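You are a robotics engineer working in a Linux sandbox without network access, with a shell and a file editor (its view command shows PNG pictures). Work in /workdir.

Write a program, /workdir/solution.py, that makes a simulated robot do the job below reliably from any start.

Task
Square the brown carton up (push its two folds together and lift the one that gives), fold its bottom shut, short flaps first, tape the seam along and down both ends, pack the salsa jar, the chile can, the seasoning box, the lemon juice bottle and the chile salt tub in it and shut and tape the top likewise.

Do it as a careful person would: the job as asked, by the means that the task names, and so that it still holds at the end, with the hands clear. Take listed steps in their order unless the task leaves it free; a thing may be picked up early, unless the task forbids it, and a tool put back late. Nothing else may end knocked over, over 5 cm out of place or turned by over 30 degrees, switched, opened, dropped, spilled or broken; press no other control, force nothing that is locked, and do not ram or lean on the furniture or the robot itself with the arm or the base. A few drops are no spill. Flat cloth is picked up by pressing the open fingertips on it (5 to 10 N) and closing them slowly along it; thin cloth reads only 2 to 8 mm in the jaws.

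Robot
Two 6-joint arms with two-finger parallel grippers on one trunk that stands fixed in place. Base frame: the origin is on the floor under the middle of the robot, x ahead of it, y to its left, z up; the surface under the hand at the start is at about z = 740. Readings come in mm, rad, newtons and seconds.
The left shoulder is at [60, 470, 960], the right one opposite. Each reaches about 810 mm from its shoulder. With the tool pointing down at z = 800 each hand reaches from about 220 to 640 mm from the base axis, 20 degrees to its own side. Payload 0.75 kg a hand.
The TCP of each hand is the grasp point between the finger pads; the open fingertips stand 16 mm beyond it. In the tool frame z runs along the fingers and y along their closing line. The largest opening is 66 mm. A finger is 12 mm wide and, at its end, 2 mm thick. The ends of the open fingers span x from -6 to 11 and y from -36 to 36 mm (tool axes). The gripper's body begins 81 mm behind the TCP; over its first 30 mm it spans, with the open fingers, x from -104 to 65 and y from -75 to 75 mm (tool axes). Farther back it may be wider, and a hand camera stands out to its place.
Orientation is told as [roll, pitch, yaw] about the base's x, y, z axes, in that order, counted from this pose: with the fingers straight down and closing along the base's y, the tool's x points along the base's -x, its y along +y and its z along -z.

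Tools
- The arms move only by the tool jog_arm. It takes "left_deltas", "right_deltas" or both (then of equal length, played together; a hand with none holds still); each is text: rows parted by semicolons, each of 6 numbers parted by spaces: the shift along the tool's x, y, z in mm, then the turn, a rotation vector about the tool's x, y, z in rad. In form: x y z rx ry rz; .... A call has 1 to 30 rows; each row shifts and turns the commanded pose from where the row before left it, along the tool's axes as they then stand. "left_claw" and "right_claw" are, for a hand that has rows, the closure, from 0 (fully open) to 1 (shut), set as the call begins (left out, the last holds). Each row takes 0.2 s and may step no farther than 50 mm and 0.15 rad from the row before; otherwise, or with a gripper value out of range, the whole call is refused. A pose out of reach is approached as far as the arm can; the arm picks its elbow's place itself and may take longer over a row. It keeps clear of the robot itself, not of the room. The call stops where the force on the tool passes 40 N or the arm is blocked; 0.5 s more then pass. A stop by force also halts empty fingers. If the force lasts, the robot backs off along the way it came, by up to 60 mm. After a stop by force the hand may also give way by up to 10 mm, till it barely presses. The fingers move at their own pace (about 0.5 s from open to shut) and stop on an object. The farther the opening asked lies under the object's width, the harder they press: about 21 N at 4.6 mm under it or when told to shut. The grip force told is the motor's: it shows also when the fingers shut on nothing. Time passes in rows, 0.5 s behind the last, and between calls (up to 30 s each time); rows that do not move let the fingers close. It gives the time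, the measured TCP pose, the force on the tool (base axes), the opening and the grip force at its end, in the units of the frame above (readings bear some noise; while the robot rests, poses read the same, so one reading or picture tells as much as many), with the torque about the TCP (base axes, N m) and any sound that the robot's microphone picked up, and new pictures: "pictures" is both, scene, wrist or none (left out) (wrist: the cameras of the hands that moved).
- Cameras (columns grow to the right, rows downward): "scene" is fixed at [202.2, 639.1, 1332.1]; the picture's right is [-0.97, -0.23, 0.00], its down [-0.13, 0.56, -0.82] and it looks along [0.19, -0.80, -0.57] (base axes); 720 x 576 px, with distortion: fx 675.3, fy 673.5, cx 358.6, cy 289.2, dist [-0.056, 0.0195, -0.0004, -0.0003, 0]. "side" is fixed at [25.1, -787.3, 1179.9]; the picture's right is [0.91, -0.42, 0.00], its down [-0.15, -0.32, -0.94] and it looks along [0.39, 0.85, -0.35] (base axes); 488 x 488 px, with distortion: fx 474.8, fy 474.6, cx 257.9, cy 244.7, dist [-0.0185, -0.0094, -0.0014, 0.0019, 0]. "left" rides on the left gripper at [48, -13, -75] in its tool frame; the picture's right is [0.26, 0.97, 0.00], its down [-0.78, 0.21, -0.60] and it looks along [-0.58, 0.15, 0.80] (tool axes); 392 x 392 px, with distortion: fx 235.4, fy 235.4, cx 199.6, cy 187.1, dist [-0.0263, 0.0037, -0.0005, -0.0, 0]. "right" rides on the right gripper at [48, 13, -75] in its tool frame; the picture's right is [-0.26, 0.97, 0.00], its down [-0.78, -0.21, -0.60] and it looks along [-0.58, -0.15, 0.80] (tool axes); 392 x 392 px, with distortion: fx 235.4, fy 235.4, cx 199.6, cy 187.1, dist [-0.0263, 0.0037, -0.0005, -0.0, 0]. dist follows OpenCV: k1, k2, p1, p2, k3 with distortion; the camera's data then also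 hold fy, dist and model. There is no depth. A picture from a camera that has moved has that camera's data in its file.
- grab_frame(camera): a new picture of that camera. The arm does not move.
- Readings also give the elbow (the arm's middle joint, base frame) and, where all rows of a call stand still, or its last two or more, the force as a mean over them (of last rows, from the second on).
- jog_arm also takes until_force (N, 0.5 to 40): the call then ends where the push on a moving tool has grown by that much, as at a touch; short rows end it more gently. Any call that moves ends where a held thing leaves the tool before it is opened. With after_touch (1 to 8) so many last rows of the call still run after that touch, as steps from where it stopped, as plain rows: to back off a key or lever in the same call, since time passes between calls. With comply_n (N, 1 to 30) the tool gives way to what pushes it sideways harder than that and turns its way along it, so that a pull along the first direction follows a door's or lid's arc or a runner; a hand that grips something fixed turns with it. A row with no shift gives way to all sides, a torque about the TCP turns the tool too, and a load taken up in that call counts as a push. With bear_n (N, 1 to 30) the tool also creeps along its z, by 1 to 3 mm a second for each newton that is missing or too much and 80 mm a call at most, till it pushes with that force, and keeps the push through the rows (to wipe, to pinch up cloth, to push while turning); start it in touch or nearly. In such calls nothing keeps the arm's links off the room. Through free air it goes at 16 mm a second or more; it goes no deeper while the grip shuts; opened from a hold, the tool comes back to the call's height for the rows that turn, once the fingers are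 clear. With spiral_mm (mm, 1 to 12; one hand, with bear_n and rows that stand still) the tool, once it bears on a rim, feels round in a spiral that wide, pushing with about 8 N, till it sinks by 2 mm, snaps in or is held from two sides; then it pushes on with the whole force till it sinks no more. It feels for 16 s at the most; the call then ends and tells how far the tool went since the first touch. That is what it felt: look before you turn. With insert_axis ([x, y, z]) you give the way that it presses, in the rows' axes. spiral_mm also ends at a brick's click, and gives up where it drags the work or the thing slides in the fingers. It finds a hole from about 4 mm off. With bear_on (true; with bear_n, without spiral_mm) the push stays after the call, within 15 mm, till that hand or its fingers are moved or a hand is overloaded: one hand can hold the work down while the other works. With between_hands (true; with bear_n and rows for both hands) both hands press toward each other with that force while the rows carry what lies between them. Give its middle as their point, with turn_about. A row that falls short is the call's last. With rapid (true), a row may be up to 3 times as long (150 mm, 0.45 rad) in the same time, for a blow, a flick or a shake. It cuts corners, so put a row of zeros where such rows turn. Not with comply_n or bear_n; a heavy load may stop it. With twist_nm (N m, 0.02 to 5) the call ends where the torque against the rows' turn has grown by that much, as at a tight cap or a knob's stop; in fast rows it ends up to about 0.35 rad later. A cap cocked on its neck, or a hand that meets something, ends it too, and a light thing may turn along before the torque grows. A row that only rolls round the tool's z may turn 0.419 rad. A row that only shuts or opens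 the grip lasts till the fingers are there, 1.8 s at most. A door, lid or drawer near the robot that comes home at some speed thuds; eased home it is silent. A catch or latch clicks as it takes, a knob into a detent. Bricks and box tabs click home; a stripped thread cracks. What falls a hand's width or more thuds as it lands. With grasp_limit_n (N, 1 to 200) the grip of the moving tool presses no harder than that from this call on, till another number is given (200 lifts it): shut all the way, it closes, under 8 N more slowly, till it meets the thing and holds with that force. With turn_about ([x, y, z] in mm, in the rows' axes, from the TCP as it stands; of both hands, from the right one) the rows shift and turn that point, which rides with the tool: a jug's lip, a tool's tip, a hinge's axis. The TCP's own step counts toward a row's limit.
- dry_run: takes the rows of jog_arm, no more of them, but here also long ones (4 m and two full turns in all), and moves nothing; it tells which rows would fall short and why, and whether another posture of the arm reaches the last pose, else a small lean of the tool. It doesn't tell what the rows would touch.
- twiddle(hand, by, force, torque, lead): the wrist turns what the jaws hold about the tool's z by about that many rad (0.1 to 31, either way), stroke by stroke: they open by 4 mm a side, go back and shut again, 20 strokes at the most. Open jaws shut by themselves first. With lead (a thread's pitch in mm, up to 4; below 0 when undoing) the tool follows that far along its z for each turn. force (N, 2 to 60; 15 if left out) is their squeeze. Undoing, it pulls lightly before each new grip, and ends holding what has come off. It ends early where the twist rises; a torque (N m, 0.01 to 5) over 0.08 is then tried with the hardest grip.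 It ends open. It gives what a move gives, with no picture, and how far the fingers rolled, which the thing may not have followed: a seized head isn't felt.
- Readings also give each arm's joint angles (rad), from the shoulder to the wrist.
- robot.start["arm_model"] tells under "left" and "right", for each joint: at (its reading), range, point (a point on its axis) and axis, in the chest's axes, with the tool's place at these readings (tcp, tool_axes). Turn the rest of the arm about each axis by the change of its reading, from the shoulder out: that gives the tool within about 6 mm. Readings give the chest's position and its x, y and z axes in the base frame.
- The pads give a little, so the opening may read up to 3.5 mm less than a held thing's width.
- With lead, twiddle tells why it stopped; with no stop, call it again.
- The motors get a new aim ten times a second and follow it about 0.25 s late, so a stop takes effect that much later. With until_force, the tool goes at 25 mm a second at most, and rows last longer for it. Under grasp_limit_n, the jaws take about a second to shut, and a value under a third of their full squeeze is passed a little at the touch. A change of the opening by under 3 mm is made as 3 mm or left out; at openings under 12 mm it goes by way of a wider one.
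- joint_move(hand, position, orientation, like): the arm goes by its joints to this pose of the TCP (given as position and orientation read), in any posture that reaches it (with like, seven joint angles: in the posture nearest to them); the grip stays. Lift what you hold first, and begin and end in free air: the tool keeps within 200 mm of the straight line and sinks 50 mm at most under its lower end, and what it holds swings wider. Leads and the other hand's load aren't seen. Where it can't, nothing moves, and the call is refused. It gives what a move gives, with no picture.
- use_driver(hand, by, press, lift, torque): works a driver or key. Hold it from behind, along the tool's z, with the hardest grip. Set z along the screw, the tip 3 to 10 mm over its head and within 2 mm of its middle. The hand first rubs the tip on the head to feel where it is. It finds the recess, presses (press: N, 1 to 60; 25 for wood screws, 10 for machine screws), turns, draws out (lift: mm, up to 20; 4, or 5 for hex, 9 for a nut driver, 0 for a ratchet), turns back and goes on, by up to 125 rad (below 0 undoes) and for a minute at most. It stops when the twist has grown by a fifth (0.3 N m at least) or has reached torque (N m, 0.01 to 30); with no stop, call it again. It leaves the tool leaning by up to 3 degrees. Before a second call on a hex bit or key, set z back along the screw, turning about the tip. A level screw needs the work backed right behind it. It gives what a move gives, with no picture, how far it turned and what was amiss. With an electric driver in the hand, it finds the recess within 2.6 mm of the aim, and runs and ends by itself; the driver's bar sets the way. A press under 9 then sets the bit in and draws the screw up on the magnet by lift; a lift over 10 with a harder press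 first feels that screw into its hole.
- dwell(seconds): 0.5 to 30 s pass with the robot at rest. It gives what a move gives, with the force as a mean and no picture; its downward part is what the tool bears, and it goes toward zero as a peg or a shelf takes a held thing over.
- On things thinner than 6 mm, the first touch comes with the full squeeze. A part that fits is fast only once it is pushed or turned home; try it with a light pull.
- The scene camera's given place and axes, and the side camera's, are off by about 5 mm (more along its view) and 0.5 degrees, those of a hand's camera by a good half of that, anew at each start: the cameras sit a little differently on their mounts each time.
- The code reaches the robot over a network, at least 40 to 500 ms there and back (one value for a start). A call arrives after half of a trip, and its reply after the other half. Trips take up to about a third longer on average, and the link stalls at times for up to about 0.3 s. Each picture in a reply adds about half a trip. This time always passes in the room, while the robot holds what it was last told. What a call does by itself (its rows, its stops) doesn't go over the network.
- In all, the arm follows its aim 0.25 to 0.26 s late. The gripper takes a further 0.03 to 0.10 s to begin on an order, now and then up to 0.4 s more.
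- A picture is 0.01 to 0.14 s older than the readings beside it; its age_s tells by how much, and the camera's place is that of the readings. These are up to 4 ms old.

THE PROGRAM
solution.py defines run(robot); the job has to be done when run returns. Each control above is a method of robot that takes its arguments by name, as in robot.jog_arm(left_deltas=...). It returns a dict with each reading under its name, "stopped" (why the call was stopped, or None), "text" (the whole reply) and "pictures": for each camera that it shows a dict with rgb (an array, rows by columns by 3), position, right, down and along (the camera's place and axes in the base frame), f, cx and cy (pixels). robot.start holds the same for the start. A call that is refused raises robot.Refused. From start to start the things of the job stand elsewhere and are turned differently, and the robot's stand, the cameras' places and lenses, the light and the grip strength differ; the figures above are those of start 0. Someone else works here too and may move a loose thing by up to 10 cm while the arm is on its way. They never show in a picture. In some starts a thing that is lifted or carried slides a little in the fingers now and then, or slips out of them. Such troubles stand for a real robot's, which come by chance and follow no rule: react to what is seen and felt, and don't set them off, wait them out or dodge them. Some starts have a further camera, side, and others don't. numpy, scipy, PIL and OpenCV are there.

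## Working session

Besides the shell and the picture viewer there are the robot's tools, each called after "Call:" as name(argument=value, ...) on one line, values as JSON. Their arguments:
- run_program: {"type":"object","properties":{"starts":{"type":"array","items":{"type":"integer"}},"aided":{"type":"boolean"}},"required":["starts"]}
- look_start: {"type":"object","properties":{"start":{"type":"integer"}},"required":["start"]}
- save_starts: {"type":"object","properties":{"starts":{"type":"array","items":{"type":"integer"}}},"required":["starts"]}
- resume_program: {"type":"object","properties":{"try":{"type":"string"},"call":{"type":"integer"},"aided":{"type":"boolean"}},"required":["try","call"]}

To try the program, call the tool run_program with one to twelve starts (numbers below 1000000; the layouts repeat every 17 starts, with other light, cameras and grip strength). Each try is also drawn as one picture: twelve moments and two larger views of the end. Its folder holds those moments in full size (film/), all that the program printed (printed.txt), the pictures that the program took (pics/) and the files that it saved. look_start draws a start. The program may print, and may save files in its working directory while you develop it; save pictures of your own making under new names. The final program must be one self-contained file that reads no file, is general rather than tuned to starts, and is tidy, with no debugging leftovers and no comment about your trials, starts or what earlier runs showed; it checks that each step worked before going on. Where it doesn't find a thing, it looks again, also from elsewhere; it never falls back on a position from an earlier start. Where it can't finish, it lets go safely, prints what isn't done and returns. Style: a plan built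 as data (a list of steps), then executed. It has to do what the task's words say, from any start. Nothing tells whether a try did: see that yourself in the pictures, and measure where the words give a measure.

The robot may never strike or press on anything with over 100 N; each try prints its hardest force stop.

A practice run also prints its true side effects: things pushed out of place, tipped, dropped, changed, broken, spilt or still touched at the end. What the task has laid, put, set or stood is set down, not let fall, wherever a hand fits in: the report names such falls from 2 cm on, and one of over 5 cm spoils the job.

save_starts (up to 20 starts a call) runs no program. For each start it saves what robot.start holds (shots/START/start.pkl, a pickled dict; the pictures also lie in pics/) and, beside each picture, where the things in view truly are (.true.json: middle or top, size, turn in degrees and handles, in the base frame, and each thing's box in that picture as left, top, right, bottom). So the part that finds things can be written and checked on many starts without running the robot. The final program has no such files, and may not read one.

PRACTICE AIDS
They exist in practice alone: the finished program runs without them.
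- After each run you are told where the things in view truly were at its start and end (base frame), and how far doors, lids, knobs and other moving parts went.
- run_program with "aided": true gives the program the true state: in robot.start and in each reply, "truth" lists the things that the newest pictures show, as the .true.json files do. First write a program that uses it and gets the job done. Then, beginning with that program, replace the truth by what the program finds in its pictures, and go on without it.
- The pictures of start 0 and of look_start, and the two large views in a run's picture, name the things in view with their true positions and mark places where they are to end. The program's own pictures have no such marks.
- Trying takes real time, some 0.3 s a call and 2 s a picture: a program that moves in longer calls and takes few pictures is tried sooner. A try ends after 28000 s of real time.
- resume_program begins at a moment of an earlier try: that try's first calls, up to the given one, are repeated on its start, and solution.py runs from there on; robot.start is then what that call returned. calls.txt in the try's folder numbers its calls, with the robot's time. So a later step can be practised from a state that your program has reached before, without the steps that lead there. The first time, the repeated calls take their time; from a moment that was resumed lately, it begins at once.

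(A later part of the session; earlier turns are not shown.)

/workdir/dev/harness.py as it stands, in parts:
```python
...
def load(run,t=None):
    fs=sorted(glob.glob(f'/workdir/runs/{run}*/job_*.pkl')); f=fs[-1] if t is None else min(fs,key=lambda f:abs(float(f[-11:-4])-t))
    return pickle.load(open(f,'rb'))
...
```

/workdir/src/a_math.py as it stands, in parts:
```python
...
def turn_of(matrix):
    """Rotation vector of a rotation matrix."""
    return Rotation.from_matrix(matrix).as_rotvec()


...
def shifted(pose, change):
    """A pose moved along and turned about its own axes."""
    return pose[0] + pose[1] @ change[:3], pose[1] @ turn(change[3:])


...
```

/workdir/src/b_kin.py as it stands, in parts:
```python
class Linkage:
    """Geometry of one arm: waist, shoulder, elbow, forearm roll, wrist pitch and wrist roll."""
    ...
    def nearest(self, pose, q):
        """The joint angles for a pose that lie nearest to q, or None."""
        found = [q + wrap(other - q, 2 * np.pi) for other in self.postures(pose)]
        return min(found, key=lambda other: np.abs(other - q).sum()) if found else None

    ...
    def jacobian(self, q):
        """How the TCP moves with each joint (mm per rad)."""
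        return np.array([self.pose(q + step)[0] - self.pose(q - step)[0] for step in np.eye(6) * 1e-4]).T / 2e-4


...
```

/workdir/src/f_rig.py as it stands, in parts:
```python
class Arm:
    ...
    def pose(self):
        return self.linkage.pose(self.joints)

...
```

View /tmp/m.png

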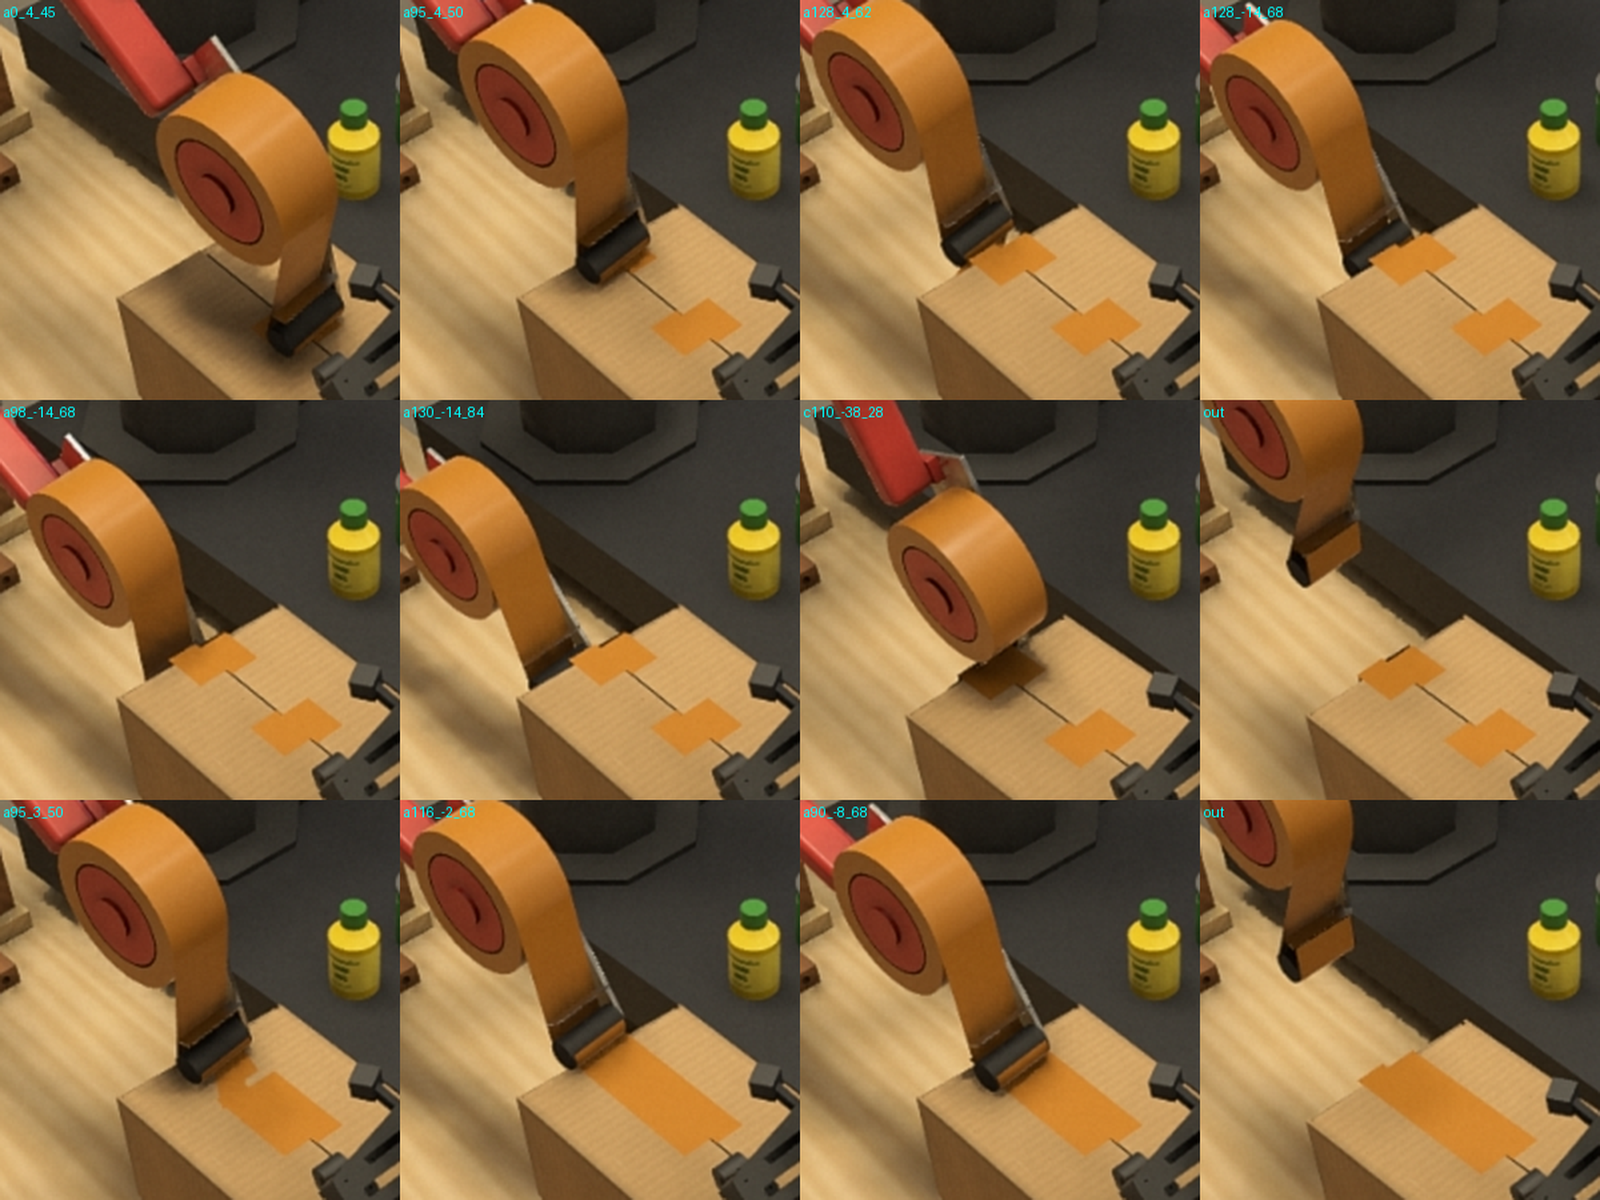

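```bash
cd /workdir
cat > /tmp/r.py <<'E'
exec(open('/workdir/dev/fk.py').read())
job,k,T=load('084',397); a=job.arms['right']; K=a.linkage
for run in('086','087'):
    log=pickle.load(open(f'/workdir/runs/{run}_start7/log.pkl','rb')); P=K.pose(a.told); q=a.told; X=[];Y=[]
    for n,kw,r in log:
        if n!='jog_arm' or 'right_deltas' not in kw: continue
        for row in kw['right_deltas'].split(';'): P=shifted(P,np.array(row.split(),float)); q=K.nearest(P,q)
        rd=np.array(r['right_joint angles'])[Linkage.JOINTS]; R=K.pose(rd)[1]
        W=np.array([turn_of(K.pose(rd+s)[1]@R.T) for s in np.eye(6)*1e-4]).T/1e-4
        X.append(q-rd); Y.append(K.jacobian(rd).T@np.array(r['right_wrist_force'])/1000+W.T@np.array(r['right_ft_torque']))
    X,Y=np.array(X),np.array(Y)
    for j in range(6): c=np.polyfit(X[:,j],Y[:,j],1); print(run,j,'K %.0f off %.2f range %.0f..%.0f mrad res %.2f'%(c[0],c[1],X[:,j].min()*1e3,X[:,j].max()*1e3,np.std(Y[:,j]-np.polyval(c,X[:,j]))))
print((a.lag*1000).round(1).T)
E
timeout 100 python3 /tmp/r.py
```

```text
086 0 K -62 off 0.27 range -4..89 mrad res 0.86
086 1 K -120 off -1.00 range -21..10 mrad res 1.16
086 2 K -301 off -1.58 range -24..4 mrad res 0.99
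086 3 K -50 off 0.25 range -27..25 mrad res 0.82
086 4 K -80 off 0.38 range -27..10 mrad res 1.35
086 5 K -7 off 0.04 range -13..9 mrad res 0.05
087 0 K -70 off 0.24 range -4..60 mrad res 0.89
087 1 K -79 off -0.12 range -29..1 mrad res 1.00
087 2 K -174 off -0.56 range -32..21 mrad res 1.11
087 3 K -21 off -0.41 range -5..43 mrad res 0.68
087 4 K -97 off -0.49 range -17..15 mrad res 1.46
087 5 K -1 off -0.01 range -12..10 mrad res 0.03
[[ -0.3 -11.5 -14.9  18.3  -2.   -1.7]
 [  1.    7.9  11.9   2.6   4.7   2.3]]
```

```bash
cd /workdir && ls && wc -l src/*.py dev/*.py
```

```text
dev
pics
runs
shots
solution.py
src
start0
   147 src/a_math.py
    74 src/b_kin.py
    95 src/c_view.py
   141 src/d_carton.py
   177 src/e_fit.py
   289 src/f_rig.py
   110 src/g_things.py
   156 src/h_job.py
   126 src/i_carry.py
   152 src/j_square.py
   163 src/k_fold.py
    89 src/l_tape.py
    14 src/z_plan.py
   197 dev/base.py
     3 dev/build.py
    38 dev/cam.py
     9 dev/crop.py
    19 dev/exp_gunpick.py
    29 dev/exp_longs.py
    20 dev/exp_shorts.py
    38 dev/fake.py
    25 dev/fk.py
   116 dev/geo.py
    87 dev/harness.py
    21 dev/lab.py
    27 dev/layouts.py
     8 dev/mm.py
    12 dev/mont.py
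     6 dev/offl.py
    97 dev/prep.py
     9 dev/rep.py
    33 dev/sim0.py
    11 dev/tips.py
     7 dev/try.py
  2545 total
```

```bash
cd /workdir && cat src/a_math.py src/b_kin.py src/f_rig.py
```

```text
import itertools

import cv2
import numpy as np
from scipy.optimize import minimize
from scipy.spatial.transform import Rotation

UP = np.array([0.0, 0.0, 1.0])
AHEAD = np.array([1.0, 0.0, 0.0])
HANDS = ('left', 'right')
SIDE = {'left': -1, 'right': 1}
OTHER = {'left': 'right', 'right': 'left'}
TOOL_AT_REST = np.diag([-1.0, 1.0, -1.0])


class Trouble(Exception):
    """A step did not work."""


def rad(degrees):
    return np.radians(degrees)


def unit(v):
    v = np.asarray(v, float)
    return v / np.linalg.norm(v)


def norm(v):
    return float(np.linalg.norm(v))


def cross(a, b):
    return np.array([a[1] * b[2] - a[2] * b[1], a[2] * b[0] - a[0] * b[2], a[0] * b[1] - a[1] * b[0]])


def turn(vector):
    """Rotation matrix of a rotation vector."""
    return cv2.Rodrigues(np.asarray(vector, float))[0]


def turn_of(matrix):
    """Rotation vector of a rotation matrix."""
    return Rotation.from_matrix(matrix).as_rotvec()


def about(axis, angle):
    """Rotation matrix about the x, y or z axis (0, 1, 2)."""
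    c, s = np.cos(angle), np.sin(angle)
    i, j = (axis + 1) % 3, (axis + 2) % 3
    m = np.eye(3)
    m[i, i], m[i, j], m[j, i], m[j, j] = c, -s, s, c
    return m


def heading(degrees):
    return np.array([np.cos(rad(degrees)), np.sin(rad(degrees)), 0.0])


def mix(a, b, degrees):
    """The direction that lies so many degrees from a toward b."""
    return np.cos(rad(degrees)) * np.asarray(a) + np.sin(rad(degrees)) * np.asarray(b)


def wrap(degrees, period=360):
    return (degrees + period / 2) % period - period / 2


def axes(z, x=None, y=None):
    """Axes with this z, and with x or y as near to the given one as can be."""
    z = unit(z)
    if x is None:
        x = cross(y, z)
    x = unit(x - z * np.dot(x, z))
    return np.column_stack([x, cross(z, x), z])


def line(a, b, step=30.0, swing=0.1, count=None):
    """Poses from a (left out) to b, evenly spaced."""
    w = turn_of(a[1].T @ b[1])
    count = count or max(1, int(np.ceil(max(norm(b[0] - a[0]) / step, norm(w) / swing))))
    return [(a[0] + (b[0] - a[0]) * k / count, a[1] @ turn(w * k / count)) for k in range(1, count + 1)]


def shifted(pose, change):
    """A pose moved along and turned about its own axes."""
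    return pose[0] + pose[1] @ change[:3], pose[1] @ turn(change[3:])


def raised(pose, by):
    return pose[0] + np.asarray(by) * (UP if np.isscalar(by) else 1), pose[1]


def backed(pose, by):
    """A tool's pose drawn back along its fingers."""
    return pose[0] - by * pose[1][:, 2], pose[1]


def tip_at(point, frame, side=0.0):
    """The tool's pose that brings the fingertips, or the tip that lies so far along the tool's y, to a point."""
    return point - frame @ [0.0, side, 16.0], frame


def level(v):
    return np.array([v[0], v[1], 0.0])


def bearing(v):
    return float(np.degrees(np.arctan2(v[1], v[0])))


def ramp(values, zero, one):
    return np.clip((values - zero) / (one - zero), 0, 1)


def require(condition, trouble):
    if not condition:
        raise Trouble(trouble)


class Block:
    """A box whose upright edges may be rounded, up to a cylinder."""

    def __init__(self, middle, half, frame=np.eye(3), rounding=0.0):
        self.middle, self.half = np.array(middle, float), np.array(half, float)
        self.frame, self.rounding = frame, rounding

    def distance(self, points):
        d = np.abs((points - self.middle) @ self.frame) - self.half
        x, y = d[..., 0] + self.rounding, d[..., 1] + self.rounding
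        flat = np.hypot(np.maximum(x, 0), np.maximum(y, 0)) + np.minimum(np.maximum(x, y), 0) - self.rounding
        return np.hypot(np.maximum(flat, 0), np.maximum(d[..., 2], 0)) + np.minimum(np.maximum(flat, d[..., 2]), 0)

    def moved(self, place, frame):
        return Block(place + frame @ self.middle, self.half, frame @ self.frame, self.rounding)

    def corners(self):
        return self.middle + (np.array(list(itertools.product((-1, 1), repeat=3))) * self.half) @ self.frame.T

    def skin(self, spacing):
        """Points all over the box's faces."""
        grid = np.array(list(itertools.product(*[np.linspace(-1, 1, int(2 * h / spacing) + 2) for h in self.half])))
        return self.middle + (grid[np.abs(grid).max(1) == 1] * self.half) @ self.frame.T


TABLE_Z, LEDGE_Z = 740.0, 833.0
LEDGE = Block((-135, 0, 808), (300, 600, 25))
class Linkage:
    """Geometry of one arm: waist, shoulder, elbow, forearm roll, wrist pitch and wrist roll."""
    UPPER = np.array([59.55, 0.0, 300.0])
    FORE = 300.0
    HAND = 199.8
    FLANGE = np.array([[0.0, 0.0, 1.0], [0.0, 1.0, 0.0], [-1.0, 0.0, 0.0]])
    JOINTS = [0, 1, 3, 4, 5, 6]

    def __init__(self, hand, start):
        model = start['arm_model'][hand]
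        self.side = SIDE[hand]
        self.shoulder = np.array(model['point'][1]) + np.round(start['chest position'])
        self.limits = np.array(model['range'])[self.JOINTS]

    def links(self, q):
        """Elbow, wrist, TCP and tool axes."""
        upper = about(2, self.side * q[0]) @ about(1, q[1])
        elbow = self.shoulder + upper @ self.UPPER
        fore = upper @ about(1, q[2] - np.pi / 2)
        wrist = elbow + fore[:, 0] * self.FORE
        tool = fore @ about(0, self.side * q[3]) @ about(1, q[4]) @ about(0, self.side * q[5]) @ self.FLANGE
        return elbow, wrist, wrist + tool[:, 2] * self.HAND, tool

    def pose(self, q):
        return self.links(q)[2:]

    def postures(self, pose):
        """The joint angles that give a pose, whatever the limits: none, or one for each way of the wrist."""
        w = pose[0] - self.HAND * pose[1][:, 2] - self.shoulder
        span, upper = norm(w), norm(self.UPPER)
        if not 120 < span < upper + self.FORE - 0.5:
            return []
        slope = np.arctan2(np.hypot(w[0], w[1]), w[2])
        first = slope - np.arccos((upper ** 2 + span ** 2 - self.FORE ** 2) / (2 * upper * span))
        second = slope + np.arccos((self.FORE ** 2 + span ** 2 - upper ** 2) / (2 * self.FORE * span))
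        waist, lift = np.arctan2(w[1], w[0]), first - np.arctan2(self.UPPER[0], self.UPPER[2])
        m = (about(2, waist) @ about(1, second - np.pi / 2)).T @ pose[1] @ self.FLANGE.T
        return [np.array([self.side * waist, lift, second - lift, self.side * np.arctan2(s * m[1, 0], -s * m[2, 0]),
                          s * np.arccos(np.clip(m[0, 0], -1, 1)), self.side * np.arctan2(s * m[0, 1], s * m[0, 2])])
                for s in (1, -1)]

    def nearest(self, pose, q):
        """The joint angles for a pose that lie nearest to q, or None."""
        found = [q + wrap(other - q, 2 * np.pi) for other in self.postures(pose)]
        return min(found, key=lambda other: np.abs(other - q).sum()) if found else None

    def room(self, q):
        """How far (rad) a posture is from the limits, the stretched elbow and the straight wrist."""
        return min((q - self.limits[:, 0]).min(), (self.limits[:, 1] - q).min(), abs(q[4]), q[2] - 0.2)

    def posture(self, pose):
        """The joint angles for a pose with the wrist bent the usual way, or None."""
        found = self.postures(pose)
        return found[0] if found else None

    def jacobian(self, q):
        """How the TCP moves with each joint (mm per rad)."""
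        return np.array([self.pose(q + step)[0] - self.pose(q - step)[0] for step in np.eye(6) * 1e-4]).T / 2e-4


def finger_points(gap, side, backs=(0, 60, 85), across=(-1, 1)):
    """Points that span one finger, in the tool's axes."""
    return np.array([(x * min(6 + 0.38 * back, 28), side * (gap / 2 + y), 16 - back) for back in backs for x in across
                     for y in (0.1 * min(back, 60), 2 + 0.42 * min(back, 60))])


PALM = {hand: [Block((0, 0, -80.5), (22, 75, 11.5)), Block((54.5, 13 * SIDE[hand], -77.5), (10.5, 10, 11.5)),
               Block((-67, 0, -109), (45, 33, 20)), Block((0, 0, -161), (35, 32, 69))] for hand in HANDS}
PALM_POINTS = {hand: np.vstack([block.skin(16) for block in PALM[hand]]) for hand in HANDS}


def hand_points(hand, gap):
    """Points all over a hand, in the tool's axes."""
    return np.vstack([finger_points(gap, side, range(0, 85, 7), (-1, 0, 1)) for side in (-1, 1)] + [PALM_POINTS[hand]])
class Arm:
    """One arm: where it truly is, and what it must be told to get somewhere in spite of sag and friction."""
    STIFFNESS = np.array([100.0, 240.0, 300.0, 100.0, 150.0, 40.0])

    def __init__(self, hand, linkage, calibration, start):
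        self.hand, self.linkage, self.calibration = hand, linkage, calibration
        self.lag = np.array([[0, 2.3], [-15, 10], [-7, 8], [0, 4], [0, 4], [0, 3.5]]) / 1000
        self.doubt = np.tile(np.diag([6e-3, 2e-3]) ** 2, (6, 1, 1))
        self.way, self.push = np.zeros(6), np.zeros(3)
        self.carry([])
        self.note(start)
        self.aim, self.told = self.read, self.read + self.lag[:, 0]

    def note(self, reply):
        self.read = np.array(reply[f'{self.hand}_joint angles'])[Linkage.JOINTS]
        self.gap, self.grip = reply[f'{self.hand}_finger_gap'], reply[f'{self.hand}_gripper_force']
        self.force = np.array(reply.get(f'{self.hand}_mean force', reply[f'{self.hand}_wrist_force']))

    def carry(self, blocks):
        """Note what the hand holds, as blocks in the tool's axes."""
        self.cargo, self.load = blocks, [block.skin(15) for block in blocks]

    @property
    def joints(self):
        return self.read + self.calibration.zero(self.hand)

    @property
    def goal(self):
        """The true joint angles that the arm was last sent to."""
        return self.aim + self.calibration.zero(self.hand)

    @property
    def pose(self):
        return self.linkage.pose(self.joints)

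    @property
    def target(self):
        return self.linkage.pose(self.goal)

    def tip(self, side=0.0):
        place, frame = self.pose
        return place + frame @ [0.0, side, 16.0]

    def row(self, q, push, limit):
        """The row that sends the arm to true joint angles, where it presses with a force."""
        aim = q - self.calibration.zero(self.hand)
        self.way = np.clip(self.way + (aim - self.aim) / 0.0015, -1, 1)
        told = aim + self.lag[:, 0] + self.lag[:, 1] * self.way
        if push.any():
            told = told + self.linkage.jacobian(q).T @ push / 1000 / self.STIFFNESS
        before = self.linkage.pose(self.told)
        for share in (1.0, 0.9, 0.8, 0.6, 0.4, 0.2):
            reached = self.told + share * (told - self.told)
            after = self.linkage.pose(reached)
            row = np.r_[(after[0] - before[0]) @ before[1], turn_of(before[1].T @ after[1])]
            if norm(row[:3]) < 49.5 * limit and norm(row[3:]) < 0.149 * limit:
                break
        self.aim, self.told, self.push = aim, reached, push
        return ' '.join(f'{value:.5f}' for value in row)

    def learn(self):
        """Improve sag and friction from where the arm came to rest in free air."""
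        for j in range(6):
            use = np.array([1.0, self.way[j]])
            self.doubt[j] += np.diag([3e-3, 2e-4]) ** 2
            gain = self.doubt[j] @ use / (use @ self.doubt[j] @ use + 1e-3 ** 2)
            self.lag[j] += gain * (self.told[j] - self.read[j] - use @ self.lag[j])
            self.doubt[j] -= np.outer(gain, use @ self.doubt[j])
        self.lag[:, 1] = np.clip(self.lag[:, 1], 0.001, 0.016)

    def halt(self):
        """After a stop the robot takes the arm's place for its aim."""
        self.aim, self.told, self.push = self.read, self.read, np.zeros(3)
        self.doubt[:, 0, 0] += 6e-3 ** 2

    def blocks(self, q=None, laden=True):
        """The arm, the hand and what it holds as blocks."""
        elbow, wrist, place, frame = self.linkage.links(self.joints if q is None else q)
        parts = PALM[self.hand] + [Block((0, side * (self.gap / 2 + 12), -27), (18, 12, 43)) for side in (-1, 1)]
        limbs = [Block((a + b) / 2, (38, 38, norm(b - a) / 2 + 20), axes(b - a, x=UP + 0.01 * AHEAD), 25)
                 for a, b in ((self.linkage.shoulder, elbow), (elbow, wrist))]
        return limbs + [part.moved(place, frame) for part in parts + self.cargo * laden]

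    def points(self, q, gap):
        """Points all over the hand and on what it carries."""
        place, frame = self.linkage.pose(q)
        return place + np.vstack([hand_points(self.hand, gap)] + self.load) @ frame.T


class Rig:
    """Both arms and the cameras. Poses are true ones, in the base frame; a station maps hands to poses."""

    def __init__(self, robot):
        self.robot = robot
        linkages = {hand: Linkage(hand, robot.start) for hand in HANDS}
        self.calibration = Calibration(linkages)
        self.arms = {hand: Arm(hand, linkages[hand], self.calibration, robot.start) for hand in HANDS}
        self.fixed_cameras = [camera for camera in ('scene', 'side') if camera in robot.start['pictures']]
        self.things = {'ledge': [LEDGE], 'table': [Block((400, 0, TABLE_Z - 50), (900, 900, 50))]}
        self.casts = {camera: np.zeros(2) for camera in Calibration.SLOTS}
        self.heard = ''

    def note(self, reply):
        for arm in self.arms.values():
            arm.note(reply)
        self.heard += ' '.join(text for text in reply['text'].split('\n') if 'heard' in text)
        return reply

    def picture(self, camera):
        """A new picture, with what the arms cover marked."""
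        reply = self.robot.grab_frame(camera=camera)
        own = self.arms.get(camera)
        picture = Picture(camera, reply['pictures'][camera], own.read if own else None, self.casts[camera])
        pose = self.calibration.camera(picture)
        for arm in self.arms.values():
            if arm is own:
                place, frame = arm.pose
                for side in (-1, 1):
                    picture.hide(place + finger_points(arm.gap, side) @ frame.T, pose, 8)
            else:
                for block in arm.blocks(laden=False):
                    picture.hide(block.corners(), pose, 4)
        return picture

    def play(self, paths, claw=None, push=None, **options):
        """Run the arms through lists of true joint angles. Tells why they were stopped, if they were."""
        count = max(len(path) for path in paths.values())
        before = {hand: self.arms[hand].push for hand in paths}
        for first in range(0, count, 30):
            call = dict(options)
            for hand, path in paths.items():
                last = np.array((push or {}).get(hand, np.zeros(3)), float)
                call[f'{hand}_deltas'] = '; '.join(
                    self.arms[hand].row(path[min(k, len(path) - 1)], last + (before[hand] - last) * max(1 - (k + 1) / min(count, 4), 0),
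                                        3 if options.get('rapid') else 1) for k in range(first, min(first + 30, count)))
                if hand in (claw or {}):
                    call[f'{hand}_claw'] = float(np.clip(1 - claw[hand] / 66, 0, 1))
            stopped = self.note(self.robot.jog_arm(**call))['stopped']
            if stopped:
                for hand in paths:
                    self.arms[hand].halt()
                require('until_force' in options, f'the arm was stopped: {stopped}')
                return stopped
        return None

    def anchor(self, hand):
        """Rows only ever shift the robot's aim; this move by the joints sets it, so that it is known."""
        arm = self.arms[hand]
        told = arm.aim + arm.lag[:, 0] + arm.lag[:, 1] * arm.way
        place, frame = arm.linkage.pose(told)
        angles = Rotation.from_matrix(frame @ TOOL_AT_REST).as_euler('xyz')
        self.note(self.robot.joint_move(hand=hand, position=place.tolist(), orientation=angles.tolist(),
                                        like=np.insert(told, 2, 0.0).tolist()))
        arm.told = told

    def joint_path(self, hand, poses, q=None):
        """The joint angles along poses, or None if the arm cannot follow them."""
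        linkage, path = self.arms[hand].linkage, [self.arms[hand].goal if q is None else q]
        for pose in poses:
            q = linkage.nearest(pose, path[-1])
            if q is None or linkage.room(q - self.calibration.zero(hand)) < 0.02 or np.abs(q - path[-1]).max() > 0.6:
                return None
            path.append(q)
        return path[1:]

    def go(self, *stations, step=30.0, swing=0.1, **options):
        """Move in straight lines through stations. `claw` maps hands to openings, `push` to forces."""
        poses = {hand: [self.arms[hand].target] for hand in stations[0]}
        for station in stations:
            count = max(len(line(poses[hand][-1], station[hand], step, swing)) for hand in poses)
            for hand, way in poses.items():
                way += line(way[-1], station[hand], count=count)
        paths = {hand: self.joint_path(hand, way[1:]) for hand, way in poses.items()}
        require(all(paths.values()), 'a pose is out of reach')
        return self.play(paths, **options)

    def shift(self, shifts, **options):
        return self.go({hand: raised(self.arms[hand].target, by) for hand, by in shifts.items()}, **options)

    def claw(self, openings, rows=1, **options):
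        paths = {hand: [self.arms[hand].goal] * rows for hand in openings}
        return self.play(paths, claw=openings, push={hand: self.arms[hand].push for hand in openings}, **options)

    def settle(self, *hands, within=1.8, tries=2):
        """In free air, correct what sag and friction have left."""
        for attempt in range(tries + 1):
            astray = []
            for hand in hands:
                arm = self.arms[hand]
                arm.learn()
                if norm(arm.pose[0] - arm.target[0]) > within and attempt < tries:
                    missing = arm.aim - arm.read
                    arm.way = np.where(np.abs(missing) > 0.0012, np.sign(missing), arm.way)
                    astray.append(hand)
            hands = astray
            if not hands:
                return
            self.play({hand: [self.arms[hand].goal] for hand in hands})

    def clearance(self, hand, path, gap, blocks):
        """The least distance between a hand and some blocks along a path."""
        points = np.vstack([self.arms[hand].points(q, gap) for q in path])
        low, high = points.min(0), points.max(0)
        least = 100.0
        for block in blocks:
            extent = np.abs(block.frame) @ block.half + least
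            if (block.middle - extent < high).all() and (block.middle + extent > low).all():
                near = points[(np.abs(points - block.middle) < extent).all(1)]
                least = min(least, block.distance(near).min()) if len(near) else least
        return least

    def obstacles(self, *but):
        return [block for name, blocks in self.things.items() if name not in but for block in blocks]

    def posture(self, hand, pose, room=0.08):
        """True joint angles for a pose with some room to the limits, or None."""
        linkage = self.arms[hand].linkage
        q = linkage.posture(pose)
        return q if q is not None and linkage.room(q - self.calibration.zero(hand)) > room else None

    def workable(self, hand, poses, gap=66.0, but=None, room=0.08):
        """How well a hand can run through poses: its least clearance (mm, up to 100), or None if it cannot."""
        q = self.posture(hand, poses[0], room)
        way = [step for a, b in zip(poses, poses[1:]) for step in line(a, b, 25, 0.12)]
        path = None if q is None else self.joint_path(hand, poses[:1] + way, q)
        if path is None or min(self.arms[hand].linkage.room(q - self.calibration.zero(hand)) for q in path) < room:
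            return None
        return 100.0 if but is None else self.clearance(hand, path, gap, self.obstacles(*but))

    def effort(self, hand, pose, start=None):
        """About how many seconds a hand takes to get to a pose."""
        q = self.arms[hand].linkage.posture(pose)
        return float(np.abs((q - (self.arms[hand].goal if start is None else start)) * [2, 2, 2, 1, 1, 1]).max())

    def sweep(self, hand, postures, pace):
        """Joint angles that run evenly from posture to posture."""
        linkage, path = self.arms[hand].linkage, []
        for a, b in zip(postures, postures[1:]):
            poses = [linkage.pose(a + (b - a) * k / 6) for k in range(7)]
            need = max(max(norm(q[0] - p[0]) / 34, norm(turn_of(p[1].T @ q[1])) / 0.115) for p, q in zip(poses, poses[1:]))
            count = int(np.ceil(max(6 * need, np.abs(b - a).max() / 0.13, 0.1) / pace))
            path += [a + (b - a) * k / count for k in range(1, count + 1)]
        return path

    def route(self, hand, pose, gap, pace, blocks):
        """A free way to a pose: the direct one if that is clear, else one that first rises."""
        arm = self.arms[hand]
        first, last = arm.goal, self.posture(hand, pose, 0.03)
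        require(last is not None, 'a pose is out of reach')
        margin = min([20.0] + [0.7 * self.clearance(hand, [q], gap, blocks) - 1 for q in (first, last)])
        home = self.posture(hand, rest_pose(hand))
        ups = [[[]] + [[q] for q in (self.posture(hand, raised(end, by)) for by in (50, 110, 180)) if q is not None]
               for end in (arm.target, pose)]
        plans = [[first] + a + middle + b + [last] for a in ups[0] for b in ups[1] for middle in ([], [home])]
        for plan in sorted(plans, key=lambda qs: sum(np.abs((b - a) * [3, 3, 3, 1, 1, 1]).max() + 0.1 for a, b in zip(qs, qs[1:]))):
            if self.clearance(hand, self.sweep(hand, plan, 1.0), gap, blocks) >= margin:
                return self.sweep(hand, plan, pace)
        raise Trouble(f'no free way for the {hand} hand')

    def travel(self, station, claw=None, pace=1.9, within=None):
        """Move through free air to a station, round whatever is known to be in the way."""
        gaps = {hand: max(self.arms[hand].gap, (claw or {}).get(hand, 0)) for hand in station}
        others = {hand: [] if OTHER[hand] in station else self.arms[OTHER[hand]].blocks() for hand in station}
        paths = {hand: self.route(hand, pose, gaps[hand], pace, self.obstacles() + others[hand]) for hand, pose in station.items()}
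        if len(paths) == 2:
            pairs = [[paths[hand][min(k, len(paths[hand]) - 1)] for hand in HANDS] for k in range(max(map(len, paths.values())))]
            apart = [self.clearance('left', [a], gaps['left'], self.arms['right'].blocks(b)) for a, b in pairs]
            if min(apart) < min(30, apart[0] - 2, apart[-1] - 2):
                self.travel({'right': rest_pose('right')}, None, pace)
                for hand in HANDS:
                    self.travel({hand: station[hand]}, claw, pace, within)
                return
        rest = int(pace > 1)
        self.play({hand: path + path[-1:] * rest for hand, path in paths.items()}, claw, **({'rapid': True} if rest else {}))
        self.settle(*station, within=within or 0, tries=2 if within else 0)


def rest_pose(hand):
    """Where a hand waits, clear of the work."""
    return np.array([270.0, -SIDE[hand] * 330.0, 1060.0]), axes(-UP, x=-AHEAD)


def view_pose(hand, place, at, side):
    """The tool's pose at a place whose camera, on the given side of the hand, sees a point clear of the fingers."""
    seat, sight = np.array([48.0, 13.0 * SIDE[hand], -75.0]), axes([-0.31, -0.08 * SIDE[hand], 0.95], x=AHEAD)
    place, frame = np.array(place, float), np.zeros((3, 3))
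    for _ in range(3):
        frame = axes(at - place - frame @ seat, x=side) @ sight.T
    return place, frame
```

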